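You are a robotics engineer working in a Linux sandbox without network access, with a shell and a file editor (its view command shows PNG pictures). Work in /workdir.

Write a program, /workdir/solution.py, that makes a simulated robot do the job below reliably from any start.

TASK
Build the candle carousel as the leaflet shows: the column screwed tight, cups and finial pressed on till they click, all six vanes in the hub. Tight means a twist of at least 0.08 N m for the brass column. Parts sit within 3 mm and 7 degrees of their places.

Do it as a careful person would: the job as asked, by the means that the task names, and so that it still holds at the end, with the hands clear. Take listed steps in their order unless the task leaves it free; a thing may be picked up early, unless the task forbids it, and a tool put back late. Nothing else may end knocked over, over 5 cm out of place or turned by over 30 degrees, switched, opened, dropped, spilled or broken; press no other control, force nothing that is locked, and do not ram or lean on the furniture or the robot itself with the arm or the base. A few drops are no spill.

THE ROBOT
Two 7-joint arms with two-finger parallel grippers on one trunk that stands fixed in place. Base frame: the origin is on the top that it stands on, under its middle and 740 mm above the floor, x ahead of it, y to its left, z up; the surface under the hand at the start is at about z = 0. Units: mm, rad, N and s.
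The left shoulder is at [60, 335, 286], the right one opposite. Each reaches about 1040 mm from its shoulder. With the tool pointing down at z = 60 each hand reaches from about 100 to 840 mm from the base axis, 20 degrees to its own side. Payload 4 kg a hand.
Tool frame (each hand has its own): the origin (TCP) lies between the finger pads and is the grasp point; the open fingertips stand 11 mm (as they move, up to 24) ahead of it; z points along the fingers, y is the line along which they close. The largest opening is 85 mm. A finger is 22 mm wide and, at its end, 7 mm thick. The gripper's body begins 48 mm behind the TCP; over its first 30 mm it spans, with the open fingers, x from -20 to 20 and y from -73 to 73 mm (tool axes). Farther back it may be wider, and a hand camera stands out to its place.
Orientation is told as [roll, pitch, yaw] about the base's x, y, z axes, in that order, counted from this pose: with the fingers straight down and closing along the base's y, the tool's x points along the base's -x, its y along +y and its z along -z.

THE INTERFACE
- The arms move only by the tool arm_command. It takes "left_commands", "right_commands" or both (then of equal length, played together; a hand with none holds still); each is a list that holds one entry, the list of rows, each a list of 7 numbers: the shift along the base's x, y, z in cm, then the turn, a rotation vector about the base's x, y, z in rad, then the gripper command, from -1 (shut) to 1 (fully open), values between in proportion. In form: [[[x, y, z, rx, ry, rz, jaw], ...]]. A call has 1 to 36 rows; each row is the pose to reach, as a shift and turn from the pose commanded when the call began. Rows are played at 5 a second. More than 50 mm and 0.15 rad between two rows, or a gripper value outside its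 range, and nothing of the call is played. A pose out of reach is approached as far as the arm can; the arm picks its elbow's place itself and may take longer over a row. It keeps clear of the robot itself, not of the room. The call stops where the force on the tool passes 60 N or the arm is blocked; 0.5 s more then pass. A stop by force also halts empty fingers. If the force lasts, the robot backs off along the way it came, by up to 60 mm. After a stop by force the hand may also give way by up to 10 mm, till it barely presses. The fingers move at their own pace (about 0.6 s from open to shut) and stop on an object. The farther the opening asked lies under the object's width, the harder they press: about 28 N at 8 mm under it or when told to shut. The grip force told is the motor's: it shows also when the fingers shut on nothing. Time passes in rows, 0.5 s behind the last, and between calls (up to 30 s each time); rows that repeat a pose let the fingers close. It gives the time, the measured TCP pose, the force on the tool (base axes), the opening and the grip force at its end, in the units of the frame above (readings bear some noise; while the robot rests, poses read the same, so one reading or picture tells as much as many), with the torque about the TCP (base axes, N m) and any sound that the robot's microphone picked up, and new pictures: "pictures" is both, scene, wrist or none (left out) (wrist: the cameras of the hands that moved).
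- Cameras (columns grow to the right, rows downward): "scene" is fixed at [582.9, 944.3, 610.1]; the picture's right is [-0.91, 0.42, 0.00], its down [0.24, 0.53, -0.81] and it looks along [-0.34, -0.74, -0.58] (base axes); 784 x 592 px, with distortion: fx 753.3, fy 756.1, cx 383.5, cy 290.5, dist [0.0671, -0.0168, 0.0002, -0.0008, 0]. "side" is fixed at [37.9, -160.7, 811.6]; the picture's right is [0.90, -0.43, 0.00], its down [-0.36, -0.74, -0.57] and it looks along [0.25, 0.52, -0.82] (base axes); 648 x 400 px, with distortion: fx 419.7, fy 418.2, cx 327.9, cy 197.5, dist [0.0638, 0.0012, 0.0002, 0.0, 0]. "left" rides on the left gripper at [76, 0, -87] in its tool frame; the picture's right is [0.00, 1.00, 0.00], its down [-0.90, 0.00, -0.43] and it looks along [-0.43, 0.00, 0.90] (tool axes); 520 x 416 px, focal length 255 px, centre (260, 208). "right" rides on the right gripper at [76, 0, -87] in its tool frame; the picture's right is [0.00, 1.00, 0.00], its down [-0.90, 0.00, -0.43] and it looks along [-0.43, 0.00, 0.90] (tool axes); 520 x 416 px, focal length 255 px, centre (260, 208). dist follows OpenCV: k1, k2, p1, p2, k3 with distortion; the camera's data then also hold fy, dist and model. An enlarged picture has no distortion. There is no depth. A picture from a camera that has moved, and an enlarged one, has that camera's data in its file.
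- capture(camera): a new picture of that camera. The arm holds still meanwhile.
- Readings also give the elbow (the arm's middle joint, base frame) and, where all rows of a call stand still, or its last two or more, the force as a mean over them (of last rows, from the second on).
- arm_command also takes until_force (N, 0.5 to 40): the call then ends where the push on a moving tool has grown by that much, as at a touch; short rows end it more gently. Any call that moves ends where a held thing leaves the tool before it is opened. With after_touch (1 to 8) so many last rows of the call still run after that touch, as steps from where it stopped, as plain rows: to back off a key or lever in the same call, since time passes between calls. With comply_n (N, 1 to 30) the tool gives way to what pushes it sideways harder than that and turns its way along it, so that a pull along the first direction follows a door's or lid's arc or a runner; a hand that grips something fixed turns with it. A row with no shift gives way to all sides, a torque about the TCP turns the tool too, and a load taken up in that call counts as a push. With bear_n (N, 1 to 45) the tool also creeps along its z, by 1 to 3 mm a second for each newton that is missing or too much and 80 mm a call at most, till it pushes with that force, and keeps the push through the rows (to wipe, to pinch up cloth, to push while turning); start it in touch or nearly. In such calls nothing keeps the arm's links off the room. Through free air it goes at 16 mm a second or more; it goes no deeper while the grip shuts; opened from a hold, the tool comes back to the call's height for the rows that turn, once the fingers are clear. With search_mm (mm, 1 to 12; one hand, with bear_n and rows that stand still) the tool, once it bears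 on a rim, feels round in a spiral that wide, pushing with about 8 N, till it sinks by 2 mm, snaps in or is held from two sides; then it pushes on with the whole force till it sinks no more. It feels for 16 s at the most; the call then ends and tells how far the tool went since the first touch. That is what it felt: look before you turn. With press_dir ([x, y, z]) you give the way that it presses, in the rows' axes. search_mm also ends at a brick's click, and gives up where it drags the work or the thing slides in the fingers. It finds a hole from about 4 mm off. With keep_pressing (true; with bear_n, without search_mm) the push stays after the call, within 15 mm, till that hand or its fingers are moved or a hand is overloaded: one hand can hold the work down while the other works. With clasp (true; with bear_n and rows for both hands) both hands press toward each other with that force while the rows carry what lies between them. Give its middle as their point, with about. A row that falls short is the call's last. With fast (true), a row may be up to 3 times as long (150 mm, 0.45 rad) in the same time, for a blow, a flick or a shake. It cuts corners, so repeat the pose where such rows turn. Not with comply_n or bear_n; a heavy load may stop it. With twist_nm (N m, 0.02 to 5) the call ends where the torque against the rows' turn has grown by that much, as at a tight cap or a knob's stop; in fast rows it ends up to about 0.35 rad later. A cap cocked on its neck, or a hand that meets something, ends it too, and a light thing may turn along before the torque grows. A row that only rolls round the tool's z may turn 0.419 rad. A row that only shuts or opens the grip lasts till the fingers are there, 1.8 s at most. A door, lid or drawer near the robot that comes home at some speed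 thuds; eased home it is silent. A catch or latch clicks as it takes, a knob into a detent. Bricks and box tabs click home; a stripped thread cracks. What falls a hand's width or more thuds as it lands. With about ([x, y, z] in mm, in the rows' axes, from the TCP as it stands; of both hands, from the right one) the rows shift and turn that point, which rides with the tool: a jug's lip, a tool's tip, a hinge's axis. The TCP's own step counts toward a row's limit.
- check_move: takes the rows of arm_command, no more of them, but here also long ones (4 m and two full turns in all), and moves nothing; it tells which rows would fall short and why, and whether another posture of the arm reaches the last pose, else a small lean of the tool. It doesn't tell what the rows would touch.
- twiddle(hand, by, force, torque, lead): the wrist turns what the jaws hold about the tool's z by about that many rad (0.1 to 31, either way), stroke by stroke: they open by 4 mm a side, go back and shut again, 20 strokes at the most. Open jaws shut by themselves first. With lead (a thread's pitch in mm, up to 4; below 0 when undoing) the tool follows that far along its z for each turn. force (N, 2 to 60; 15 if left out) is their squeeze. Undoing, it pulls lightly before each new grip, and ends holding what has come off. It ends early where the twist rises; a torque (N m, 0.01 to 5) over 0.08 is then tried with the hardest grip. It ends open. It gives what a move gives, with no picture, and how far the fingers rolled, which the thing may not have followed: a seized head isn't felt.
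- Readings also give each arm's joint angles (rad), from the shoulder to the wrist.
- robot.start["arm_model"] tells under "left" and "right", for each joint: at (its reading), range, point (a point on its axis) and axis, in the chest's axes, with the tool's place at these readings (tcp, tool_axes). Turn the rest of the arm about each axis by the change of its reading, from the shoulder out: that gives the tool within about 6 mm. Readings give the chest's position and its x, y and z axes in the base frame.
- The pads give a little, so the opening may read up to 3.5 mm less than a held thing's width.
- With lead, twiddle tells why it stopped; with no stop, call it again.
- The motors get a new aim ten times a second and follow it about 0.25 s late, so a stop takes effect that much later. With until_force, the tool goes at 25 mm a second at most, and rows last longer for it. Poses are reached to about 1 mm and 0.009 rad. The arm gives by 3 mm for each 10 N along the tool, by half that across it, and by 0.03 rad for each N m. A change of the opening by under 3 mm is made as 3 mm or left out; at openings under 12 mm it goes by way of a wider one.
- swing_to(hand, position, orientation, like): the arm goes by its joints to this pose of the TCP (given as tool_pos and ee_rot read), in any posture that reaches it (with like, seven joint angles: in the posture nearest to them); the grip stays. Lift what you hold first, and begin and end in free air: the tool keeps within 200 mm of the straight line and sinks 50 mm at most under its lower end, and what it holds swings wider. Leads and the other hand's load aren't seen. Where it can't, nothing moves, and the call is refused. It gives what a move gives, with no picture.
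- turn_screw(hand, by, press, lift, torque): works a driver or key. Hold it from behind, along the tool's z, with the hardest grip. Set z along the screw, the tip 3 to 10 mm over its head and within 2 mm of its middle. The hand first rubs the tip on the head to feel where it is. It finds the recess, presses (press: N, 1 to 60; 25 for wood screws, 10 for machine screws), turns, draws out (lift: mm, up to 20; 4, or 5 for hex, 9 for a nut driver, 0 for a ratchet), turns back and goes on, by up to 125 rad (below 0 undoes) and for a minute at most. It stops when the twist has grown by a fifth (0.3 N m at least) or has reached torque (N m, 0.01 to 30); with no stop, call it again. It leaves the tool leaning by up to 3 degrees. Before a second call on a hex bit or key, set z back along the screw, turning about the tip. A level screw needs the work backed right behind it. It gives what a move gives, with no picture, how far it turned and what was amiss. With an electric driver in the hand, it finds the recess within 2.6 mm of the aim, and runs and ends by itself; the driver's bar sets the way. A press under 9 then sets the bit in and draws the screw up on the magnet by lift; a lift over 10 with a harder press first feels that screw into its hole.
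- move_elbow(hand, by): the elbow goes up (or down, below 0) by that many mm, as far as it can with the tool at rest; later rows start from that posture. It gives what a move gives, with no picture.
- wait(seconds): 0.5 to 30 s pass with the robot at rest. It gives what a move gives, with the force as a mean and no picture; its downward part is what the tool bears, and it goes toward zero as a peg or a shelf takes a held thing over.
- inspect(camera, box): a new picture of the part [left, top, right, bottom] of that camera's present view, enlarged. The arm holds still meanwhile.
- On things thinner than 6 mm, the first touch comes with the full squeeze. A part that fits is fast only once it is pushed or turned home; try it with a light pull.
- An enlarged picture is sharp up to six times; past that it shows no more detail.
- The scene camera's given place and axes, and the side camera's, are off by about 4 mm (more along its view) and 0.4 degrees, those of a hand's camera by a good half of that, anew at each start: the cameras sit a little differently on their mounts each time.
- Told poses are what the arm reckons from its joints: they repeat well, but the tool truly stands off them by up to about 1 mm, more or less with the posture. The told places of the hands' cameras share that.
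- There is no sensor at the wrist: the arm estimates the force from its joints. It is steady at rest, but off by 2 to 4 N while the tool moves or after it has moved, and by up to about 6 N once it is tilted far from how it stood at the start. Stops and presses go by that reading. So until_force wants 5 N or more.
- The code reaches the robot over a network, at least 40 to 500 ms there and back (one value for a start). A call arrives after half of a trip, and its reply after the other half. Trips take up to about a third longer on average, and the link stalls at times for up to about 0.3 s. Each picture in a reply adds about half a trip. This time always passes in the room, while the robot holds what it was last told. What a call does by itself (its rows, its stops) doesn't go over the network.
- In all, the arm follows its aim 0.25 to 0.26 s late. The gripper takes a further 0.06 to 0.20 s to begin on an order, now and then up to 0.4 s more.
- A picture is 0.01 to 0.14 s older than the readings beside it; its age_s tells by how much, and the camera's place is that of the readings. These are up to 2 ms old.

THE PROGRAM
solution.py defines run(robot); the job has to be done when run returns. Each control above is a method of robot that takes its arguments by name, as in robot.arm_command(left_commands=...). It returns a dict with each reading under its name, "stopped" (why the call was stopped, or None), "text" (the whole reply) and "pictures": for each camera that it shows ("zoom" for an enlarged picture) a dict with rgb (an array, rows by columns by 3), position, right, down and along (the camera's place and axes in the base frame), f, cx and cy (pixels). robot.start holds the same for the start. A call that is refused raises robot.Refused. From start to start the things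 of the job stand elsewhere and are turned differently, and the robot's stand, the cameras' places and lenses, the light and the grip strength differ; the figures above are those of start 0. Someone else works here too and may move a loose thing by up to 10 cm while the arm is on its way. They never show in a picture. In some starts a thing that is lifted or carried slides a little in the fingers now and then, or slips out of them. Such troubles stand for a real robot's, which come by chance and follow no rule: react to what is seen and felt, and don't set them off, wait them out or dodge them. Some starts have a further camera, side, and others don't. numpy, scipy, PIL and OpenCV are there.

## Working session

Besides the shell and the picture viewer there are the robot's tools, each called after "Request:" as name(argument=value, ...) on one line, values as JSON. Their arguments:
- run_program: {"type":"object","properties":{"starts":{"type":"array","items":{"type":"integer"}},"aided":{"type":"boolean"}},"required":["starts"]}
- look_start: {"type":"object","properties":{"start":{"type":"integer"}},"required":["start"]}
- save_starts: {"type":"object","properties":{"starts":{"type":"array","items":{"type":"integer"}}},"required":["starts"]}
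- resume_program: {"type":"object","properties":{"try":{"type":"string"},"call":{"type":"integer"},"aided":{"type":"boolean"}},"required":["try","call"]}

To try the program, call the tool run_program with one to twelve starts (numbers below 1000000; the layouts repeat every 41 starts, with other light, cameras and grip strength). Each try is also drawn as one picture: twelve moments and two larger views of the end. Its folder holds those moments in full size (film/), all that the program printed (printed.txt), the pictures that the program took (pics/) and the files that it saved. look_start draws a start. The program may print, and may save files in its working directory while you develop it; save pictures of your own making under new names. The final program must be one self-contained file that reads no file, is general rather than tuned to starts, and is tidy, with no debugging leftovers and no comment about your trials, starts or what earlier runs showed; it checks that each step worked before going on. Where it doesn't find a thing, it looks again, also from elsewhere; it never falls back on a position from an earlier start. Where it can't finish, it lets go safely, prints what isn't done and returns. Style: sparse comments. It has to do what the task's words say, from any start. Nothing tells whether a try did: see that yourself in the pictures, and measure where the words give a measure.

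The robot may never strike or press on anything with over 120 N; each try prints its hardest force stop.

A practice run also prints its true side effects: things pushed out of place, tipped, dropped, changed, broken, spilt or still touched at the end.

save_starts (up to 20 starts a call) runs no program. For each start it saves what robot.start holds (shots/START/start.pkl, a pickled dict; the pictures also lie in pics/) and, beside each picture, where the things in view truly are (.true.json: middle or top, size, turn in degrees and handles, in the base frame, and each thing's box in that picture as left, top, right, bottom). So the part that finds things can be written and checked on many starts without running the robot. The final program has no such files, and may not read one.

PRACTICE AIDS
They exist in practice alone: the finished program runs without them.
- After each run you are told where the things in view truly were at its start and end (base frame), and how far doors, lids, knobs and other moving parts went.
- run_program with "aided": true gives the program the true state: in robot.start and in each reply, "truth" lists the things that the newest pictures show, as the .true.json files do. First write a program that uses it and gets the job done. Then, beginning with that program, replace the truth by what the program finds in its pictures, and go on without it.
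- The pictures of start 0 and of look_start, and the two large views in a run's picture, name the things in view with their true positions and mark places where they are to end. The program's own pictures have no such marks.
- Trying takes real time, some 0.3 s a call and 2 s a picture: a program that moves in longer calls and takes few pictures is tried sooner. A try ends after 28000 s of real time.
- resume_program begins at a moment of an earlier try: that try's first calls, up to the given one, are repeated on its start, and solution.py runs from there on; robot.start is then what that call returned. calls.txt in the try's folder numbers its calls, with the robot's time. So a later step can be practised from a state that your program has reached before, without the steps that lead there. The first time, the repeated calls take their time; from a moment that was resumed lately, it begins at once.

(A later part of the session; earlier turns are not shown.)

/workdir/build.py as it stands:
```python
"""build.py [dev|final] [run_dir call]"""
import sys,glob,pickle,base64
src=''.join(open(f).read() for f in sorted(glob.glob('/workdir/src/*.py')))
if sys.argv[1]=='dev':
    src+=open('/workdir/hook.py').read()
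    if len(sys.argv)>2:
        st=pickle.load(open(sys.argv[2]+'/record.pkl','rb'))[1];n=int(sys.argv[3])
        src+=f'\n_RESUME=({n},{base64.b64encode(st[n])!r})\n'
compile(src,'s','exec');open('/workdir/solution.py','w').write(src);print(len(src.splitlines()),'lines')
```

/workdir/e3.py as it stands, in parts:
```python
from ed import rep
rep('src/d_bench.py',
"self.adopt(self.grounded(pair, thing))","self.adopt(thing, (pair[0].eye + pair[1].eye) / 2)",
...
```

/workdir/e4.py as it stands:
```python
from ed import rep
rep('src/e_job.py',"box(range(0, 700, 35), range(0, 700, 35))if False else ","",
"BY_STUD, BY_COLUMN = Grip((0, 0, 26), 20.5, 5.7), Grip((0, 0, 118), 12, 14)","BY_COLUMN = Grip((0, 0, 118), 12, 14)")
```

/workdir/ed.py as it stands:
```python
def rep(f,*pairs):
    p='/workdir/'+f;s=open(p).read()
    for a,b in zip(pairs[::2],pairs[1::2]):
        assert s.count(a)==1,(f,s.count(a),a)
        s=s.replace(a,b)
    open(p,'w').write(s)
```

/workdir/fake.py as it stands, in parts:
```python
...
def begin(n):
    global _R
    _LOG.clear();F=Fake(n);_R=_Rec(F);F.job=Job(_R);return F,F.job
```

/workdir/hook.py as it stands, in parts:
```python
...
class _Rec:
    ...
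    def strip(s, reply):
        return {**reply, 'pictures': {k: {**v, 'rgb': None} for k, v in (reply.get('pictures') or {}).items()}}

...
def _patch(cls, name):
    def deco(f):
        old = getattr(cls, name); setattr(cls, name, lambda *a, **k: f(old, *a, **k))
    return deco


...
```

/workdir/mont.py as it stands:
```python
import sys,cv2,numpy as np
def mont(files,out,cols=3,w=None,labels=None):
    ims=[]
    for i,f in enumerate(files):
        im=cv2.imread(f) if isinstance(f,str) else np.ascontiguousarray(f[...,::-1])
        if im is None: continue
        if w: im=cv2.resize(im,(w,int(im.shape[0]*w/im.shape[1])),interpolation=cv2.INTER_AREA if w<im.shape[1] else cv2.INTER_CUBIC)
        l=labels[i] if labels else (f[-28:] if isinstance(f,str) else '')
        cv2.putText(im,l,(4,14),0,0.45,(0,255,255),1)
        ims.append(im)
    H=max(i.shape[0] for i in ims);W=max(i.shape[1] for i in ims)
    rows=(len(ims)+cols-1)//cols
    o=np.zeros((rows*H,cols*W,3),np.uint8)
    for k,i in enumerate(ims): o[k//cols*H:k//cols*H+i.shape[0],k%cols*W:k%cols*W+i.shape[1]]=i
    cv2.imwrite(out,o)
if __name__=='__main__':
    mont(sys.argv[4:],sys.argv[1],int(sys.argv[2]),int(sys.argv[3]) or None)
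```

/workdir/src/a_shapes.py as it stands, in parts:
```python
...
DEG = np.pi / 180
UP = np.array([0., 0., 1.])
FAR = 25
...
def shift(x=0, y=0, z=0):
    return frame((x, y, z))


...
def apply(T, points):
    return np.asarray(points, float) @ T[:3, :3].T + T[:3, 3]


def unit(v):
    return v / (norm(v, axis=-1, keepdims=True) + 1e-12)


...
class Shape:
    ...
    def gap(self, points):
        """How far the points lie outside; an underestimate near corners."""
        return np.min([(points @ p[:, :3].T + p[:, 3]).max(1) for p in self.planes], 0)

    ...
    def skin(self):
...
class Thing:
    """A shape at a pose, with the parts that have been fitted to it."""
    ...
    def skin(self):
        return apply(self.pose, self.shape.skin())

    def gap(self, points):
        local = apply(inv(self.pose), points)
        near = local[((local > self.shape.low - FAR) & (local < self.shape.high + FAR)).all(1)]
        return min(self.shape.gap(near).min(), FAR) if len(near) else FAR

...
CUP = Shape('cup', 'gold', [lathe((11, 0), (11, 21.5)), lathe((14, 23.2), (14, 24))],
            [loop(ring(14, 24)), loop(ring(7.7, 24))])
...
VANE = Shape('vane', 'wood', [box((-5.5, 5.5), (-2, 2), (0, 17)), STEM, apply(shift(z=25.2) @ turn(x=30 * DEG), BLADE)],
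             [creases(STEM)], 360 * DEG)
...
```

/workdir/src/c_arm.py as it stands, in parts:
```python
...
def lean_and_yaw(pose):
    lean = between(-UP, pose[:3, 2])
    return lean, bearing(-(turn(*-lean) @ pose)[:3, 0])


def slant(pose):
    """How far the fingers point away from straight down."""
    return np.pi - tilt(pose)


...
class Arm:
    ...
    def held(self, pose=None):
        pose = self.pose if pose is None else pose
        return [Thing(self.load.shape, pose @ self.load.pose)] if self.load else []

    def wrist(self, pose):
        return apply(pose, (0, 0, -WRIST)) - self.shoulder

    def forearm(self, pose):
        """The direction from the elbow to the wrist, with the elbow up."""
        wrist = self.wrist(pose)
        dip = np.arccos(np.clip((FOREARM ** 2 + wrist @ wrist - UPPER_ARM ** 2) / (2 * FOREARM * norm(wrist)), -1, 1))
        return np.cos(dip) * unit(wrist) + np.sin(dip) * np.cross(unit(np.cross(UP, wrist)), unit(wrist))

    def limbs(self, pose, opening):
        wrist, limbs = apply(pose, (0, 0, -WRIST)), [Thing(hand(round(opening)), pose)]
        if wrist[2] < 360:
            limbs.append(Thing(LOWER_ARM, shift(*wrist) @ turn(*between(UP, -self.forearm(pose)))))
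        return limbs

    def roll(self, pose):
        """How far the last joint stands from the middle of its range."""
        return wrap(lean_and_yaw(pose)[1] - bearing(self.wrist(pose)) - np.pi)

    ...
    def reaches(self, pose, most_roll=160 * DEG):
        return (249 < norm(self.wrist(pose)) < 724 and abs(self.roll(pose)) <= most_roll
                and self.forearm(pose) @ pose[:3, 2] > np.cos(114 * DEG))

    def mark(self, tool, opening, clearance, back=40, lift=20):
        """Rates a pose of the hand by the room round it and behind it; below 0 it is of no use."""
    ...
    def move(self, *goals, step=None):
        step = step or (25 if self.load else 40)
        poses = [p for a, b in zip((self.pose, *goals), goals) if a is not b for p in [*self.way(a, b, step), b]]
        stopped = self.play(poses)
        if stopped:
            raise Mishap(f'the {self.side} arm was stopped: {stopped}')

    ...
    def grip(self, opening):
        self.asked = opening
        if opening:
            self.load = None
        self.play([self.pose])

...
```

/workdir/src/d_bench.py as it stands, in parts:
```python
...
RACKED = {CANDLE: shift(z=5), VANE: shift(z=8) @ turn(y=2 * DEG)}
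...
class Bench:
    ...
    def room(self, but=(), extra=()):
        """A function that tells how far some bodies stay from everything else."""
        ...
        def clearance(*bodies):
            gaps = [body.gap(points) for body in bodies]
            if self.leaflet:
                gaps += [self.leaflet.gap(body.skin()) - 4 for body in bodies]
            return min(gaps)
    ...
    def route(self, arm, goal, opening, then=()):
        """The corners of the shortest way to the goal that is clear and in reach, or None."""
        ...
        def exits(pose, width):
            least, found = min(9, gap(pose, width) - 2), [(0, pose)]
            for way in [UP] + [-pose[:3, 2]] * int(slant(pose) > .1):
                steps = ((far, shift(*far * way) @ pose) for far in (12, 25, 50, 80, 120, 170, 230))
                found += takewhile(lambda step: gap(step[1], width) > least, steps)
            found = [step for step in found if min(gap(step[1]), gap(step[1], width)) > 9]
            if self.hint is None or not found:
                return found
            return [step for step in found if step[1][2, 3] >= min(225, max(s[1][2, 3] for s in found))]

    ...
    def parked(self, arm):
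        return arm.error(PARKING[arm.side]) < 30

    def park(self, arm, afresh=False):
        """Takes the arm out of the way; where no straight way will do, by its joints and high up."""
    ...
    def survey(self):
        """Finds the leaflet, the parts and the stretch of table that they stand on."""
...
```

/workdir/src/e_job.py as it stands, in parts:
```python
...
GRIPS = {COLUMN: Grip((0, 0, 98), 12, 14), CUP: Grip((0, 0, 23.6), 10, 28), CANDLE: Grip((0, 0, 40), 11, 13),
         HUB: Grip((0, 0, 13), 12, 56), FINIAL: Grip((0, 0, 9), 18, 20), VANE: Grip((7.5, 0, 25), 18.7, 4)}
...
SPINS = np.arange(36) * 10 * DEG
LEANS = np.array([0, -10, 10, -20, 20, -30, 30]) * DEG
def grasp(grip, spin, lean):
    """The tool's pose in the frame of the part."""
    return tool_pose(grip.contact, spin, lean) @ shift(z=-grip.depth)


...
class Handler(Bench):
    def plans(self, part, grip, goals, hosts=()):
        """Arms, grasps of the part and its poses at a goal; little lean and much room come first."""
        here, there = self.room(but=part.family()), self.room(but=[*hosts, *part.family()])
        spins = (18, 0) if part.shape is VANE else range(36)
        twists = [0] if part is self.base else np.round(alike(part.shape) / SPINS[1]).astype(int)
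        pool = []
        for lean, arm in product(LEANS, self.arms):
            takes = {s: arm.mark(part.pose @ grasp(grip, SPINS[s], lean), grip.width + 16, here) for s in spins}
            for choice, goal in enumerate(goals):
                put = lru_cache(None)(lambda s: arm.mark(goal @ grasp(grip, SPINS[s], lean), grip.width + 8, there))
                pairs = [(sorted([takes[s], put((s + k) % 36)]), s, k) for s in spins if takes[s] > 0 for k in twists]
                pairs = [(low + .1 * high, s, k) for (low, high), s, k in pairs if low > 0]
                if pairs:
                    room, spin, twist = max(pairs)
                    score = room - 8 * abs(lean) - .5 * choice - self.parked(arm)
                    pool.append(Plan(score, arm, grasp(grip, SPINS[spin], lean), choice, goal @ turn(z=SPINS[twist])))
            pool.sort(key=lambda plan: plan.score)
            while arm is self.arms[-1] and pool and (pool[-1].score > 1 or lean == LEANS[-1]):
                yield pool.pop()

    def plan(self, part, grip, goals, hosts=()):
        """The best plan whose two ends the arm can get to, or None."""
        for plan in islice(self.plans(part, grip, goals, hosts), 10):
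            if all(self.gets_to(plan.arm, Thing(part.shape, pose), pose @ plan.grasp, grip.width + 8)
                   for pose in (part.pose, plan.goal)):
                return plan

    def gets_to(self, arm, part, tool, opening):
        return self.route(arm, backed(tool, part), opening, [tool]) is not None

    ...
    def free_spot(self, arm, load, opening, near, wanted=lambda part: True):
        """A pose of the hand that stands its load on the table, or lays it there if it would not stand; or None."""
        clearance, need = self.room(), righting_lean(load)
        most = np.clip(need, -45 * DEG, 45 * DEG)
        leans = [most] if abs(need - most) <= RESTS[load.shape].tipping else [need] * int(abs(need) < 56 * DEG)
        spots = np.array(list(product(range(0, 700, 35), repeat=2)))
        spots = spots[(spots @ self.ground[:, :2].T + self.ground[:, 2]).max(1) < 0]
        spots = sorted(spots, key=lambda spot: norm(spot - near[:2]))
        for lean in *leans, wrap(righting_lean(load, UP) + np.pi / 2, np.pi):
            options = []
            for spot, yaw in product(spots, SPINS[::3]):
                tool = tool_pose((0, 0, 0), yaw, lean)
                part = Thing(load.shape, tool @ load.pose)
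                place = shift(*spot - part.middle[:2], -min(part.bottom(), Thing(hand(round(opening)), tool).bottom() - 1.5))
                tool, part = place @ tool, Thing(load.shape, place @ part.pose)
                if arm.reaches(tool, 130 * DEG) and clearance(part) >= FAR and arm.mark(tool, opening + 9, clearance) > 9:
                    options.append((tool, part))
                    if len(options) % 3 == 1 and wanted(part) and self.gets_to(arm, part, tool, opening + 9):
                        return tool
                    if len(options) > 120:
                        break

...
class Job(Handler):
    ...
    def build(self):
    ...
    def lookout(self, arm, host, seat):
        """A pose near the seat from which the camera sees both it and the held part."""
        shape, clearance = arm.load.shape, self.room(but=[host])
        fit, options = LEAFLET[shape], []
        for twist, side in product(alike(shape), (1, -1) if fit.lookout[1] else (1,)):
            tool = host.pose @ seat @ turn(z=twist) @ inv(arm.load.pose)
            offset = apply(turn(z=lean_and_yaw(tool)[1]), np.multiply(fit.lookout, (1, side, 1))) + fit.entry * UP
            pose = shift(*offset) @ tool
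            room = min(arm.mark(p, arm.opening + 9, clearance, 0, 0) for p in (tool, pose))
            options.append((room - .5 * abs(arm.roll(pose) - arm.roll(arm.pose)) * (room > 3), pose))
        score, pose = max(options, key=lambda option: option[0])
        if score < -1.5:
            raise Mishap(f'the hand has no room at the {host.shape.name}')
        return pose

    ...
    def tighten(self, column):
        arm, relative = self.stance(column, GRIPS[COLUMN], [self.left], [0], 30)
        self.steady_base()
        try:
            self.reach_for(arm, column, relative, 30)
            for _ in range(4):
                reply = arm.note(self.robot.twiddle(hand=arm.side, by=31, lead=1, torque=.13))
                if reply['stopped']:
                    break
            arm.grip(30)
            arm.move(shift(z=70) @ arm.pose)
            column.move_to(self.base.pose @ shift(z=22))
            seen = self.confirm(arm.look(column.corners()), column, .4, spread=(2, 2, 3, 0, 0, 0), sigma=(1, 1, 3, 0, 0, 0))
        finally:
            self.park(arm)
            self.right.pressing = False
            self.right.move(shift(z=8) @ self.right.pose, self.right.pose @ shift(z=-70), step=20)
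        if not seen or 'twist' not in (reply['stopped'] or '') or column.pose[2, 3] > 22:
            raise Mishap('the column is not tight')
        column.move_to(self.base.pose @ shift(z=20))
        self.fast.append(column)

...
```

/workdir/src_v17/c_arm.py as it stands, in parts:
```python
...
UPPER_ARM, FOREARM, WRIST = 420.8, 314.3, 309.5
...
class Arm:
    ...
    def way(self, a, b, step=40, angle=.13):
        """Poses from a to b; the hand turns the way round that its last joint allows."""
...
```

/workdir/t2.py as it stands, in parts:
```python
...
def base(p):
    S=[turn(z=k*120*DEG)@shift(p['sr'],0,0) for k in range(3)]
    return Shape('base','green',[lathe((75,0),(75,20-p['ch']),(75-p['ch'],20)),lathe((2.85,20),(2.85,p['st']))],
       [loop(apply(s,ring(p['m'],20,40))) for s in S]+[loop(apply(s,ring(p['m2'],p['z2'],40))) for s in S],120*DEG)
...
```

```bash
cd /workdir; cat > t_g.py <<'E'
exec(open('/workdir/fake.py').read())
F,job=begin(0);job.survey()
v=min((t for t in job.loose if t.shape is VANE),key=lambda t:norm(t.pose[:2,3]-(64,241)))
print(v.pose, job.right.shoulder, job.left.shoulder)
here=job.room(but=[v])
for spin in (0,np.pi):
  for lean in LEANS:
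    tool=v.pose@grasp(GRIPS[VANE],spin,lean);a=job.right
    print(round(spin),round(lean/DEG),round(a.mark(tool,20,here),1),a.reaches(tool),round(a.roll(tool)/DEG),round(norm(a.wrist(tool))),[round(here(l),1) for l in a.limbs(tool,20)],round(np.degrees(np.arccos(a.forearm(tool)@tool[:3,2]))),apply(tool,(0,0,-WRIST)))
E
python t_g.py | grep -v '^\['; cat runs/018_start0/printed.txt | head -60
```

```text
 [ -0.7   0.7  -0.  241.2]
 [ -0.    0.    1.    7.9]
 [  0.    0.    0.    1. ]] [  59.9 -330.1  285.6] [ 59.9 329.9 285.6]
0 0 -18.1 True 47 563 [np.float64(-16.9)] 49 [ 77.8 227.2 360.6]
0 -10 -41.8 True 43 602 [np.float64(-40.5), np.float64(18.1)] 62 [ 37.4 267.6 357.6]
0 10 -10.9 True 51 525 [np.float64(-9.6), 21] 38 [117.9 187.1 353.6]
0 -20 -48.1 True 39 643 [np.float64(-46.8), np.float64(-14.2)] 76 [ -2.  307.  344.7]
0 20 2.2 True 56 491 [np.float64(3.6), 21] 31 [156.6 148.4 336.9]
0 -30 -38.7 True 37 683 [np.float64(-37.5), np.float64(-2.3)] 91 [-39.3 344.3 322.4]
0 30 0.2 True 62 463 [np.float64(1.5), 21] 31 [192.7 112.3 310.9]
3 0 -18.6 True -133 563 [np.float64(-16.9)] 49 [ 77.8 227.2 360.6]
3 -10 -3.1 True -129 525 [np.float64(-1.4), 21] 38 [117.9 187.1 353.6]
3 10 -42.3 True -137 602 [np.float64(-40.5), np.float64(18.1)] 62 [ 37.4 267.6 357.6]
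3 -20 1.8 True -124 491 [np.float64(3.6), 21] 31 [156.6 148.4 336.9]
3 20 -48.7 True -141 643 [np.float64(-46.8), np.float64(-14.2)] 76 [ -2.  307.  344.7]
3 -30 -0.2 True -118 463 [np.float64(1.5), 21] 31 [192.7 112.3 310.9]
3 30 -39.4 True -143 683 [np.float64(-37.5), np.float64(-2.3)] 91 [-39.3 344.3 322.4]
left [146.9, 365.0, 696.1] None 9.7 clock: 9.7
left_tool_pos: [349.8, 599.7, 339.1]
left_ee_rot: [-0.002, 0.0, -0.785]
left_ft_force: [-1.4, -1.5, -0.8]
left_wrist_torque: [-0.03, -0.08, 0.15]
left_opening: 85.2
left_grip_force: 0.0
lef
right [38.0, -383.0, 702.9] None 10.8 clock: 10.8
left_tool_pos: [349.9, 599.7, 339.1]
left_ee_rot: [-0.002, 0.0, -0.785]
left_ft_force: [-1.3, -1.5, -0.7]
left_wrist_torque: [-0.03, -0.08, 0.14]
left_opening: 85.2
left_grip_force: 0.1
le
[108.0, -174.8, 674.0] [1.307, 0.398, -0.106, 1.382, 0.044, 1.363, 0.944] None 14.3
A 3 7.5 roll -145  -35:Yr -30:Yr -25:Yr -20:Yr -15:-r -10:-r 0:-r 10:-r 15:-r 20:-r 25:-r 30:-r 35:-r
A 3 17 roll -144  -35:Yr -30:Yr -25:Yr -20:Yr -15:Yr -10:-r 0:-r 10:-r 15:-r 20:-r 25:-r 30:-r 35:-r
A 0 7.5 roll 64  -35:-r -30:-r -25:-r -20:-r -15:-r -10:-r 0:-r 10:-r 15:-r 20:-r 25:-r 30:Yr 35:Yr
A 0 17 roll 65  -35:-r -30:-r -25:-r -20:-r -15:-r -10:-r 0:-r 10:-r 15:-r 20:-r 25:Yr 30:Yr 35:Yr
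B 3 7.5 roll -141  -10:Yr 0:Yr 10:-r
B 3 17 roll -141 
B 0 7.5 roll 47  -10:Yr 0:Yr 10:Yr
B 0 17 roll 47 
C 3 7.5 roll -146  -10:Yr 0:Yr 10:Yr
C 3 17 roll -146 
C 0 7.5 roll 42  -10:Yr 0:Yr 10:Yr
C 0 17 roll 42 
F 3 7.5 roll -133  -10:Yr 0:Yr 10:Yr
F 3 17 roll -133 
F 0 7.5 roll 62  -10:Yr 0:Yr 10:Yr
F 0 17 roll 62 
(array([-0.2, -0.2,  0. ]), np.float64(2.356194490192345)) [ 0.2 -0.2 -1. ]
60 160 YYYYYYY
60 120 YYYYYYY
60 80 YY--YYY
60 40 -----YY
60 0 ----YYY
60 -40 ----YYY
250 160 YYYYYYY
250 120 YYYYYYY
250 80 YYYYYYY
250 40 ---YYYY
250 0 ---YYYY
250 -40 ---YYYY
right hand would fall short: row 1 (row 1: the arm would meet the robot's body; short by 90.0 mm and 0.0 rad; no clear posture reaches the last pose from here)
```

```bash
cd /workdir; python - <<'E'
from ed import rep
rep('src/e_job.py','''        for plan in islice(self.plans(part, grip, goals, hosts), 10):
            if all(self.gets_to(plan.arm, Thing(part.shape, pose), pose @ plan.grasp, grip.width + 8)
                   for pose in (part.pose, plan.goal)):
                return plan
''','''        tried = {}

        def open_way(arm, pose, tool):
            key = arm, tool.tobytes()
            if key not in tried and len(tried) < 14:
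                tried[key] = self.gets_to(arm, Thing(part.shape, pose), tool, grip.width + 8)
            return tried.get(key)

        return next((plan for plan in self.plans(part, grip, goals, hosts)
                     if all(open_way(plan.arm, pose, pose @ plan.grasp) for pose in (part.pose, plan.goal))), None)
''','''score = room - 8 * abs(lean) - .5 * choice - self.parked(arm)''','''score = room - 8 * abs(lean) - .5 * choice - 1.5 * self.parked(arm) - (arm is self.right)''',
'''            self.right.move(shift(z=8) @ self.right.pose, self.right.pose @ shift(z=-70), step=20)
''','''            self.right.move(shift(z=8) @ self.right.pose, self.right.pose @ shift(z=-70), step=20)
            self.park(self.right)
''')
E
cat > t_g.py <<'E'
exec(open('/workdir/fake.py').read())
F,job=begin(0)
@_patch(Bench,'travel')
def _(old,s,arm,goal,opening=None):
    if arm.load and not s.route(arm,goal,arm.opening):
        print('NR',arm.pose[:3,3],np.degrees(lean_and_yaw(arm.pose)[1]),goal[:3,3],np.degrees(lean_and_yaw(goal)[1]),arm.roll(arm.pose)/DEG,arm.roll(goal)/DEG)
        cl=s.room()
        for p in arm.way(shift(z=170)@arm.pose,shift(z=50)@goal,30,.3):
            print(p[:3,3],round(np.degrees(lean_and_yaw(p)[1])),arm.reaches(p,np.pi),[round(cl(b)) for b in arm.limbs(p,4)+arm.held(p)])
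        for z in (0,12,25,50,80,120,170,230):
            print(z,[[round(cl(b)) for b in arm.limbs(p,4)+arm.held(p)]+[arm.reaches(p,np.pi)] for p in (shift(z=z)@arm.pose,shift(z=z)@goal)])
    return old(s,arm,goal,opening)
job.build();print('\n'.join(l for l in _LOG if 'PICK' in l or 'ROUTE' in l))
E
python t_g.py | grep -v 'heard'
```

```text
NR [108.2  39.8  71.3] -45.0 [282.8 237.5 230.2] 156.06926489424268 -145.63372762224952 -1.4148026472680364
[122.7  56.3 244.5] -28 True [21, 21]
[137.3  72.8 247.8] -11 True [21, 21]
[151.8  89.3 251. ] 5 True [21, 21]
[166.4 105.7 254.3] 22 True [21, 21]
[180.9 122.2 257.5] 39 True [21, 21]
[195.5 138.7 260.7] 56 True [21, 21]
[210.  155.1 264. ] 72 True [21, 21]
[224.6 171.6 267.2] 89 True [21, 21]
[239.1 188.1 270.5] 106 True [21, 21]
[253.7 204.6 273.7] 123 True [21, 21]
[268.2 221.  277. ] 139 True [21, 21]
[282.8 237.5 280.2] 156 True [21, 21]
0 [[21, 8, np.True_], [18, 10, np.True_]]
12 [[21, 19, np.True_], [21, 21, np.True_]]
25 [[21, 21, np.True_], [21, 21, np.True_]]
50 [[21, 21, np.True_], [21, 21, np.True_]]
80 [[21, 21, np.True_], [21, 21, np.True_]]
120 [[21, 21, np.True_], [21, 21, np.True_]]
170 [[21, 21, np.True_], [21, 21, np.True_]]
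230 [[21, 21, np.True_], [21, 21, np.True_]]
the carousel is built
[16 18s] PICK left column [440. 301.   0.] tilt 0 lean 0 yaw 175
[57 91s] PICK left base [274. 264.   0.] tilt 0 lean 0 yaw 138
[73 113s] PICK left cup [409. 347.   0.] tilt 0 lean 10 yaw -176
[100 153s] PICK left cup [401. 434.   0.] tilt 0 lean 10 yaw -162
[127 190s] PICK left cup [461. 448.   0.] tilt 0 lean 10 yaw -162
[154 228s] PICK left candle [523. 389.   5.] tilt 0 lean 0 yaw -175
[174 257s] PICK left candle [555. 421.   5.] tilt 0 lean 0 yaw -165
[194 286s] PICK left candle [587. 453.   5.] tilt 0 lean 0 yaw -165
[213 314s] PICK left hub [255. 508.   0.] tilt 0 lean 0 yaw -148
[232 341s] PICK left finial [352. 463.   0.] tilt 0 lean 0 yaw -151
[260 377s] PICK right vane [ 63.8 241.2   7.9] tilt 2 lean 22 yaw -45
[279 406s] PICK right vane [ 24.8 202.2   7.9] tilt 2 lean 2 yaw 135
[299 436s] PICK right vane [-14.2 163.2   7.9] tilt 2 lean 2 yaw -45
[319 467s] PICK right vane [179.8 124.2   7.9] tilt 2 lean 2 yaw 135
[341 503s] PICK left vane [140.8  85.2   7.9] tilt 2 lean 2 yaw 135
[361 534s] PICK left vane [101.8  46.2   7.9] tilt 2 lean 2 yaw -45
[371 550s] NO ROUTE left [108.2  39.8  71.3]
```

```bash
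cd /workdir; python - <<'E'
from ed import rep
rep('src/e_job.py','''- 1.5 * self.parked(arm) - (arm is self.right)''','''- 3 * (arm is not usual)''',
'''        pool = []
''','''        usual, pool = self.right if part.shape is VANE else self.left, []
''')
E
python t_g.py | grep -v 'heard' | tail -32
```

```text
[252.2 176.7 260.7] -34 True [21, 21]
[273.2 196.2 264.6] -32 True [21, 21]
[294.2 215.8 268.5] -30 True [21, 21]
[315.2 235.4 272.4] -28 True [21, 21]
[336.2 254.9 276.3] -26 True [21, 21]
[357.2 274.5 280.2] -24 False [21, 21]
0 [[21, 7, np.True_], [18, 10, np.True_]]
12 [[21, 19, np.True_], [21, 21, np.False_]]
25 [[21, 21, np.True_], [21, 21, np.False_]]
50 [[21, 21, np.True_], [21, 21, np.False_]]
80 [[21, 21, np.True_], [21, 21, np.False_]]
120 [[21, 21, np.True_], [21, 21, np.False_]]
170 [[21, 21, np.True_], [21, 21, np.False_]]
230 [[21, 21, np.True_], [21, 21, np.False_]]
the carousel is built
[16 18s] PICK left column [440. 301.   0.] tilt 0 lean 0 yaw 175
[57 91s] PICK left base [274. 264.   0.] tilt 0 lean 0 yaw 138
[73 113s] PICK left cup [409. 347.   0.] tilt 0 lean 10 yaw -176
[100 153s] PICK left cup [401. 434.   0.] tilt 0 lean 10 yaw -162
[127 190s] PICK left cup [461. 448.   0.] tilt 0 lean 10 yaw -162
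[154 228s] PICK left candle [523. 389.   5.] tilt 0 lean 0 yaw -175
[174 257s] PICK left candle [555. 421.   5.] tilt 0 lean 0 yaw -165
[194 286s] PICK left candle [587. 453.   5.] tilt 0 lean 0 yaw -165
[213 314s] PICK left hub [255. 508.   0.] tilt 0 lean 0 yaw -148
[232 341s] PICK left finial [352. 463.   0.] tilt 0 lean 0 yaw -151
[260 377s] PICK right vane [ 63.8 241.2   7.9] tilt 2 lean 22 yaw -45
[279 406s] PICK right vane [ 24.8 202.2   7.9] tilt 2 lean 2 yaw 135
[299 436s] PICK right vane [-14.2 163.2   7.9] tilt 2 lean 2 yaw -45
[319 467s] PICK right vane [179.8 124.2   7.9] tilt 2 lean 2 yaw 135
[339 500s] PICK right vane [140.8  85.2   7.9] tilt 2 lean 2 yaw -45
[348 512s] NO ROUTE right [147.2  78.8  71.3]
[360 533s] PICK right vane [101.8  46.2   7.9] tilt 2 lean 2 yaw -45
```

```bash
cd /workdir; python - <<'E'
from ed import rep
rep('src/e_job.py','''            options.append((room - .5 * abs(arm.roll(pose) - arm.roll(arm.pose)) * (room > 3), pose))
''','''            awkward = .5 * abs(arm.roll(pose) - arm.roll(arm.pose)) + 2 * (not arm.reaches(shift(z=30) @ pose))
            options.append((room - awkward * (room > 3), pose))
''')
E
cat > t_f.py <<'E'
exec(open('/workdir/fake.py').read())
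for n in map(int,sys.argv[1:]):
    F,job=begin(n);t=time.time();o=io.StringIO()
    with contextlib.redirect_stdout(o): job.build()
    P=[l.split() for l in _LOG if 'PICK' in l]
    print(n,o.getvalue().strip()[-80:],' '.join(p[3][0]+p[4][:2]+p[-3] for p in P),job.base.pose[:2,3].round(),f'{time.time()-t:.0f}s',*[l for l in _LOG if any(w in l for w in ('ROUTE','MISHAP','RELAY','swing'))],flush=True)
E
export OMP_NUM_THREADS=1; (timeout 560 python t_f.py $(seq 0 15) 17 18 19 > tmp/f0.txt 2>&1 &  timeout 560 python t_f.py $(seq 20 39) > tmp/f1.txt 2>&1; wait); grep -hv heard tmp/f0.txt tmp/f1.txt | cut -c1-260
```

```text
0 the carousel is built lco0 lba0 lcu10 lcu10 lcu10 lca0 lca0 lca0 lhu0 lfi0 rva22 rva2 rva2 rva2 rva2 rva2 [320. 256.] 19s [334 512s] NO ROUTE right [147.2  78.8  71.3]
1 ot for the vane
there is no free spot for the vane
not done: 2 x vane not fitted lco0 lba0 lcu10 lcu10 lcu10 lca0 lca0 lca0 lhu10 lfi0 rva22 rva2 rva2 rva2 rva2 [320. 256.] 27s [334 518s] NO ROUTE right [147.2  78.8  71.3] [336 522s] MISHAP the right hand has no clear way [336 522s] NO ROUTE right [ 190. -110.
2 ot for the vane
there is no free spot for the vane
not done: 2 x vane not fitted lco0 lba0 lcu10 lcu10 lcu10 lca0 lca0 lca0 lhu10 lfi0 rva22 rva2 rva2 rva2 rva2 [320. 256.] 29s [333 514s] NO ROUTE right [147.2  78.8  71.3] [335 518s] MISHAP the right hand has no clear way [335 518s] NO ROUTE right [ 190. -110.
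3 the carousel is built lco0 lba0 lcu10 lcu10 lcu10 lca0 lca0 lca0 lhu0 lfi0 rva22 rva2 rva2 rva2 rva2 rva2 [328. 256.] 17s [267 411s] NO ROUTE right [282.6 276.8 233.7]
4 the carousel is built lco0 lba0 lcu10 lcu10 lcu10 lca0 lca0 lca0 lhu20 lfi0 rva22 rva2 rva2 rva2 rva2 rva2 [320. 256.] 23s [335 513s] NO ROUTE right [147.2  78.8  71.3]
5 the carousel is built lco0 lba0 lcu10 lcu10 lcu10 lca0 lca0 lca0 lhu0 lfi0 rva22 rva2 rva2 rva2 rva2 rva2 [320. 256.] 19s [332 508s] NO ROUTE right [147.2  78.8  71.3]
6 andle not fitted, 1 x hub not fitted, 1 x finial not fitted, 6 x vane not fitted lco0 lba0 lcu10 lcu10 [320. 256.] 31s [120 187s] RELAY cup   [120 187s] MISHAP no hand can take the cup [120 187s] RELAY cup   [120 187s] MISHAP no hand can take the cup [120 18
7 the carousel is built lco0 lba0 lcu10 lcu10 lcu10 lca0 lca0 lca0 lhu10 lfi0 rva22 rva2 rva2 rva2 rva2 rva2 [320. 256.] 23s [334 512s] NO ROUTE right [147.2  78.8  71.3]
8 the carousel is built lco0 lba0 lcu10 lcu10 lcu10 lca0 lca0 lca0 lhu10 lfi0 rva22 rva2 rva2 rva2 rva2 rva2 [320. 256.] 22s [332 509s] NO ROUTE right [147.2  78.8  71.3]
9 the carousel is built lco0 lba0 lcu10 lcu10 lcu10 lca0 lca0 lca0 lhu20 lfi0 rva22 rva2 rva2 rva2 rva2 rva2 [320. 256.] 21s [336 514s] NO ROUTE right [147.2  78.8  71.3]
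10 the carousel is built lco0 lba0 lcu10 lcu10 lcu10 lca0 lca0 lca0 lhu0 lfi0 rva22 rva2 rva2 rva2 rva2 rva2 [320. 256.] 20s [333 510s] NO ROUTE right [147.2  78.8  71.3]
11 ot for the vane
there is no free spot for the vane
not done: 2 x vane not fitted lco0 lba0 lcu10 lcu10 lcu10 lca0 lca0 lca0 rhu10 lfi0 rva22 rva2 rva2 rva2 rva2 [320. 256.] 27s [337 525s] NO ROUTE right [147.2  78.8  71.3] [339 529s] MISHAP the right hand has no clear way [339 529s] NO ROUTE right [ 190. -110.
12 the carousel is built lco0 lba0 lcu10 lcu10 lcu10 lca0 lca0 lca0 lhu20 lfi0 rva22 rva2 rva2 rva2 rva2 rva2 [320. 256.] 21s [334 502s] NO ROUTE right [147.2  78.8  71.3]
13 ot for the vane
there is no free spot for the vane
not done: 2 x vane not fitted lco0 lba0 lcu10 lcu10 lcu10 lca0 lca0 lca0 lhu0 lfi0 rva22 rva2 rva2 rva2 rva2 [320. 256.] 27s [335 518s] NO ROUTE right [147.2  78.8  71.3] [337 522s] MISHAP the right hand has no clear way [337 522s] NO ROUTE right [ 190. -110. 
14 the carousel is built lco0 lba0 lcu10 lcu10 lcu10 lca0 lca0 lca0 lhu10 lfi0 rva22 rva2 rva2 rva2 rva2 rva2 [320. 256.] 20s [334 511s] NO ROUTE right [147.2  78.8  71.3]
15 the carousel is built lco0 lba0 lcu10 rcu10 lcu10 lca0 lca0 lca0 lhu0 lfi0 rva22 rva2 rva2 rva2 rva2 rva2 [328. 256.] 19s [106 168s] NO ROUTE right [233.2 389.8  53.4] [271 423s] NO ROUTE right [282.6 276.8 233.7]
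17 the carousel is built lco0 lba0 lcu10 lcu10 lcu10 lca0 lca0 lca0 lhu0 lfi0 rva22 rva2 rva2 rva2 rva2 rva2 [320. 256.] 20s [334 515s] NO ROUTE right [147.2  78.8  71.3]
18 the carousel is built lco0 lba0 lcu10 lcu10 lcu10 lca0 lca0 lca0 lhu0 lfi0 rva22 rva2 rva2 rva2 rva2 rva2 [320. 256.] 19s [333 510s] NO ROUTE right [147.2  78.8  71.3]
19 ot for the vane
there is no free spot for the vane
not done: 2 x vane not fitted lco0 lba0 lcu10 lcu10 lcu10 lca0 lca0 lca0 lhu10 lfi0 rva22 rva2 rva2 rva2 rva2 [320. 256.] 21s [333 514s] NO ROUTE right [147.2  78.8  71.3] [335 518s] MISHAP the right hand has no clear way [335 518s] NO ROUTE right [ 190. -110.
20 the carousel is built lco0 lba0 lcu10 lcu10 lcu10 lca0 lca0 lca0 lhu0 lfi0 rva22 rva2 rva2 rva2 rva2 rva2 [328. 256.] 18s [267 412s] NO ROUTE right [282.6 276.8 233.7]
21 the carousel is built lco0 lba0 lcu10 lcu10 lcu10 lca0 lca0 lca0 lhu0 lfi0 rva22 rva2 rva2 rva2 rva2 rva2 [320. 256.] 22s [335 512s] NO ROUTE right [147.2  78.8  71.3]
22 the carousel is built lco0 lcu10 lcu10 lcu10 lca0 lca0 lca0 lhu0 lfi0 rva22 rva2 rva2 rva2 rva2 rva2 [323. 252.] 18s [317 485s] NO ROUTE right [147.2  78.8  71.3] [339 522s] NO ROUTE right [108.2  39.8  71.3]
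23 the carousel is built lco0 lba0 lcu10 lcu10 lcu10 lca0 lca0 lca0 lhu0 lfi0 rva22 rva2 rva2 rva2 rva2 rva2 [320. 256.] 20s [333 510s] NO ROUTE right [147.2  78.8  71.3]
24 the carousel is built lco0 lba0 lcu10 lcu10 lcu10 lca0 lca0 lca0 lhu10 lfi0 rva22 rva2 rva2 rva2 rva2 rva2 [320. 256.] 21s [335 514s] NO ROUTE right [147.2  78.8  71.3]
25 the carousel is built lco0 lba0 lcu10 lcu10 lcu10 lca0 lca0 lca0 lhu10 lfi0 rva22 rva2 rva2 rva2 rva2 rva2 [320. 256.] 20s [332 508s] NO ROUTE right [147.2  78.8  71.3]
26 ot for the vane
there is no free spot for the vane
not done: 2 x vane not fitted lco0 lba0 lcu10 lcu10 lcu10 lca0 lca0 lca0 lhu0 lfi0 rva22 rva2 rva2 rva2 rva2 [320. 256.] 26s [332 510s] NO ROUTE right [147.2  78.8  71.3] [334 514s] MISHAP the right hand has no clear way [334 514s] NO ROUTE right [ 190. -110. 
27 the carousel is built lco0 lba0 lcu10 lcu10 lcu10 lca0 lca0 lca0 lhu0 lfi0 rva22 rva2 rva2 rva2 rva2 rva2 [320. 256.] 20s [332 506s] NO ROUTE right [147.2  78.8  71.3]
28 the carousel is built lco0 lba0 lcu10 lcu10 lcu10 lca0 lca0 lca0 lhu0 lfi0 rva22 rva2 rva2 rva2 rva2 rva2 [320. 256.] 22s [332 509s] NO ROUTE right [147.2  78.8  71.3]
29 the carousel is built lco0 lba0 lcu10 lcu10 lcu10 lca0 lca0 lca0 lhu0 lfi0 rva22 rva2 rva2 rva2 rva2 rva2 [320. 256.] 21s [333 514s] NO ROUTE right [147.2  78.8  71.3]
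30 the carousel is built lco0 lba0 lcu10 lcu10 lcu10 lca0 lca0 lca0 lhu0 lfi0 rva22 rva2 rva2 rva2 rva2 rva2 [312. 240.] 21s
31 andle not fitted, 1 x hub not fitted, 1 x finial not fitted, 6 x vane not fitted lco0 lba0 lcu10 lcu10 [320. 256.] 31s [121 189s] RELAY cup   [121 189s] MISHAP no hand can take the cup [121 189s] RELAY cup   [121 189s] MISHAP no hand can take the cup [121 1
32 the carousel is built lco0 lba0 lcu10 lcu10 lcu10 lca0 lca0 lca0 lhu0 lfi0 rva22 rva2 rva2 rva2 rva2 rva2 [320. 256.] 22s [336 515s] NO ROUTE right [147.2  78.8  71.3]
33 the carousel is built lco0 lba0 lcu10 lcu10 lcu10 lca0 lca0 lca0 lhu0 lfi0 rva22 rva2 rva2 rva2 rva2 rva2 [320. 256.] 19s [333 514s] NO ROUTE right [147.2  78.8  71.3]
34 ot for the vane
there is no free spot for the vane
not done: 2 x vane not fitted lco0 lba0 lcu10 lcu10 lcu10 lca0 lca0 lca0 rhu10 lfi0 rva22 rva2 rva2 rva2 rva2 [320. 256.] 25s [337 519s] NO ROUTE right [147.2  78.8  71.3] [339 523s] MISHAP the right hand has no clear way [339 523s] NO ROUTE right [ 190. -110.
35 the carousel is built lco0 lba0 lcu10 lcu10 lcu10 lca0 lca0 lca0 lhu0 lfi0 rva22 rva2 rva2 rva2 rva2 rva2 [320. 256.] 18s [333 515s] NO ROUTE right [147.2  78.8  71.3]
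36 the carousel is built lco0 lba0 lcu10 lcu10 lcu10 lca0 lca0 lca0 lhu10 lfi0 rva22 rva2 rva2 rva2 rva2 rva2 [320. 248.] 20s [353 538s] NO ROUTE right [108.2  39.8  71.3]
37 the carousel is built lco0 lba0 lcu10 lcu10 lcu10 lca0 lca0 lca0 lhu0 lfi0 rva22 rva2 rva2 rva2 rva2 rva2 [320. 256.] 20s [332 506s] NO ROUTE right [147.2  78.8  71.3]
38 ot for the vane
there is no free spot for the vane
not done: 2 x vane not fitted lco0 lba0 lcu10 lcu10 lcu10 lca0 lca0 lca0 lhu10 lfi0 rva22 rva2 rva2 rva2 rva2 [320. 256.] 24s [335 515s] NO ROUTE right [147.2  78.8  71.3] [337 519s] MISHAP the right hand has no clear way [337 519s] NO ROUTE right [ 190. -110.
39 ot for the vane
there is no free spot for the vane
not done: 2 x vane not fitted lco0 lba0 lcu10 lcu10 lcu10 lca0 lca0 lca0 lhu10 lfi0 rva22 rva2 rva2 rva2 rva2 [320. 256.] 19s [333 513s] NO ROUTE right [147.2  78.8  71.3] [335 517s] MISHAP the right hand has no clear way [335 517s] NO ROUTE right [ 190. -110.
```

```bash
cd /workdir; python - <<'E'
from ed import rep
rep('src/e_job.py','clearance(part) >= FAR and','clearance(part) > 20 and')
rep('src/d_bench.py','''            for way in [UP] + [-pose[:3, 2]] * int(slant(pose) > .1):
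''','''            inward = unit(2 * UP - unit(arm.wrist(pose) * (1, 1, 0)))
            for way in [UP] + [-pose[:3, 2]] * int(slant(pose) > .1) + [inward] * int(norm(arm.wrist(pose)) > 650):
''')
E
cat > t_g.py <<'E'
exec(open('/workdir/fake.py').read())
for n in (6,31):
    F,job=begin(n)
    print([(t.shape.name,t.pose[:2,3].round().tolist()) for t in F.world if t.shape not in RACKED])
E
python t_g.py; export OMP_NUM_THREADS=1; (timeout 560 python t_f.py 0 1 3 15 > tmp/f0.txt 2>&1 &  timeout 560 python t_f.py 22 36 39 20 > tmp/f1.txt 2>&1; wait); grep -hv heard tmp/f0.txt tmp/f1.txt | cut -c1-260
```

```text
[('base', [318.0, 265.0]), ('hub', [297.0, 471.0]), ('column', [440.0, 370.0]), ('cup', [509.0, 326.0]), ('cup', [435.0, 518.0]), ('cup', [532.0, 470.0]), ('finial', [323.0, 530.0])]
[('base', [279.0, 275.0]), ('hub', [305.0, 456.0]), ('column', [460.0, 352.0]), ('cup', [458.0, 271.0]), ('cup', [395.0, 411.0]), ('cup', [511.0, 495.0]), ('finial', [416.0, 573.0])]
0 the carousel is built lco0 lba0 lcu10 lcu10 lcu10 lca0 lca0 lca0 lhu0 lfi0 rva22 rva2 rva2 rva2 rva2 rva2 [320. 256.] 15s
1 the carousel is built lco0 lba0 lcu10 lcu10 lcu10 lca0 lca0 lca0 lhu10 lfi0 rva22 rva2 rva2 rva2 rva2 rva2 [320. 256.] 15s
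3 the carousel is built lco0 lba0 lcu10 lcu10 lcu10 lca0 lca0 lca0 lhu0 lfi0 rva22 rva2 rva2 rva2 rva2 rva2 [328. 256.] 15s
15 the carousel is built lco0 lba0 lcu10 rcu10 lcu10 lca0 lca0 lca0 lhu0 lfi0 rva22 rva2 rva2 rva2 rva2 rva2 [328. 256.] 16s
22 the carousel is built lco0 lcu10 lcu10 lcu10 lca0 lca0 lca0 lhu0 lfi0 rva22 rva2 rva2 rva2 rva2 rva2 [323. 252.] 15s
36 the carousel is built lco0 lba0 lcu10 lcu10 lcu10 lca0 lca0 lca0 lhu10 lfi0 rva22 rva2 rva2 rva2 rva2 rva2 [320. 248.] 15s
39 the carousel is built lco0 lba0 lcu10 lcu10 lcu10 lca0 lca0 lca0 lhu10 lfi0 rva22 rva2 rva2 rva2 rva2 rva2 [320. 256.] 15s
20 the carousel is built lco0 lba0 lcu10 lcu10 lcu10 lca0 lca0 lca0 lhu0 lfi0 rva22 rva2 rva2 rva2 rva2 rva2 [328. 256.] 16s
```

```bash
cd /workdir; cat > t_g.py <<'E'
exec(open('/workdir/fake.py').read())
print(LEAF.pose,LEAF.shape.corners)
for n in (6,31):
    F,job=begin(n);job.survey()
    v=min((t for t in job.loose if t.shape is CUP),key=lambda t:job.leaflet.gap(t.skin()))
    print(v.pose[:3,3],job.leaflet.gap(v.skin()));here=job.room(but=[v]);a=job.left
    for lean in LEANS[:5]:
        print(round(lean/DEG),[round(a.mark(v.pose@grasp(GRIPS[CUP],s,lean),44,here)) for s in SPINS[::2]])
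E
python t_g.py | grep -v '^\[[0-9]* [0-9]*s'; python -c "
from mont import mont
import cv2
mont([cv2.imread(f'shots/{n}/pics/000_scene.png')[...,::-1] for n in (6,31)],'tmp/a.png',2)"
```

```text
[[ -0.7  -0.7   0.  463.8]
 [  0.7  -0.7   0.  259.6]
 [  0.    0.    1.    0. ]
 [  0.    0.    0.    1. ]] [[   2.  -156.9    0. ]
 [   2.   312.5    0. ]
 [-170.4 -156.9  300. ]
 [-170.4  312.5  300. ]
 [-232.4 -156.9    0. ]
 [-232.4  312.5    0. ]]
[509. 326.   0.] 2.127876159199223
0 [-14, -11, -5, -6, -7, -99, -99, -16, -15, -14, -12, -21, -21, -19, -12, -14, -14, -14]
-10 [-14, -11, -5, -11, -10, -99, -15, -16, -16, -17, -31, -42, -43, -40, -17, -17, -14, -14]
10 [-17, -12, -10, -5, -99, -99, -99, -17, -14, -14, -11, -8, -2, -7, -12, -14, -13, -16]
-20 [-13, -11, -10, -10, -9, -99, -15, -15, -20, -26, -50, -62, -63, -49, -32, -23, -17, -13]
20 [-23, -28, -29, -23, -99, -99, -99, -17, -15, -14, -11, -10, -22, -22, -12, -13, -14, -20]
[458. 271.   0.] 0.0
0 [-17, -17, -17, -14, -8, -2, -99, -99, -18, -19, -17, -17, -14, -24, -24, -22, -14, -17]
-10 [-17, -16, -17, -14, -8, -2, -99, -99, -18, -18, -18, -20, -33, -45, -46, -43, -29, -19]
10 [-16, -18, -20, -15, -14, -7, -99, -99, -20, -20, -17, -17, -14, -8, -2, -9, -15, -17]
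-20 [-20, -16, -16, -14, -11, -9, -99, -99, -17, -18, -22, -27, -51, -64, -66, -62, -46, -26]
20 [-15, -22, -26, -31, -32, -26, -99, -99, -99, -21, -18, -24, -23, -12, -9, -9, -14, -16]
```

View /workdir/tmp/a.png

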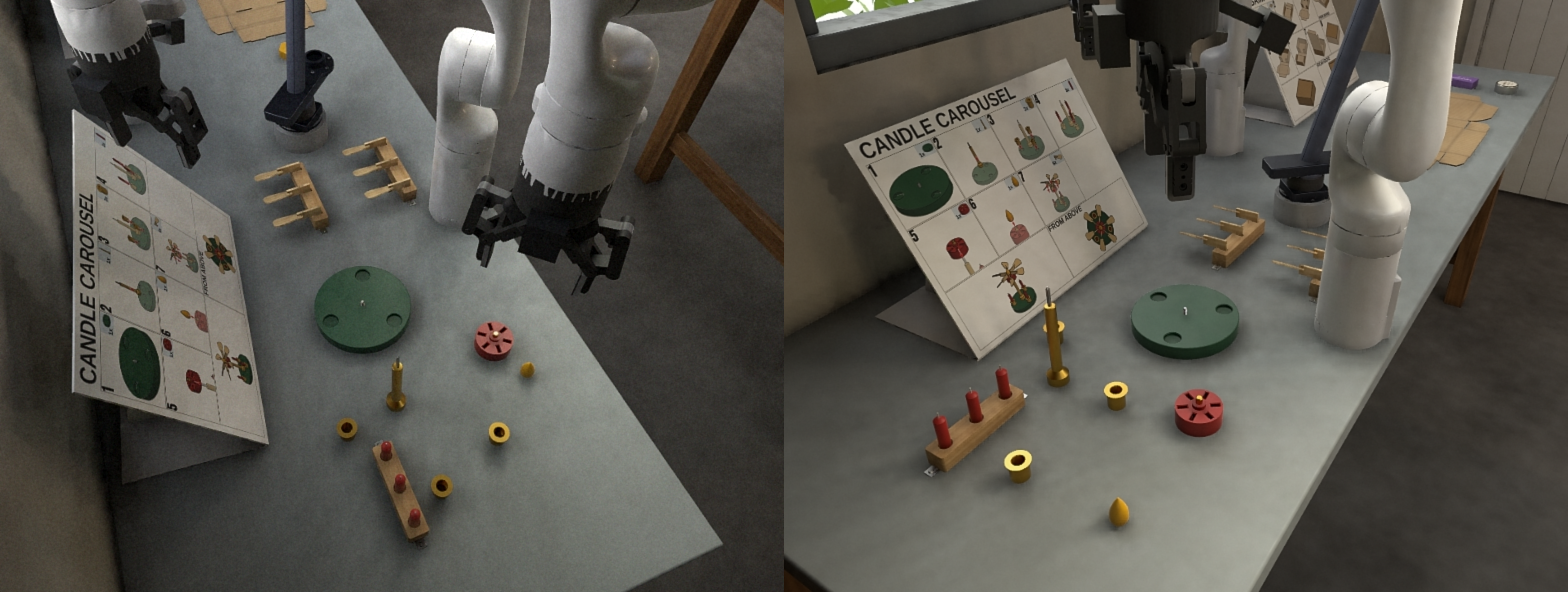

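```bash
cd /workdir; python build.py dev
```

```text
1745 lines
```

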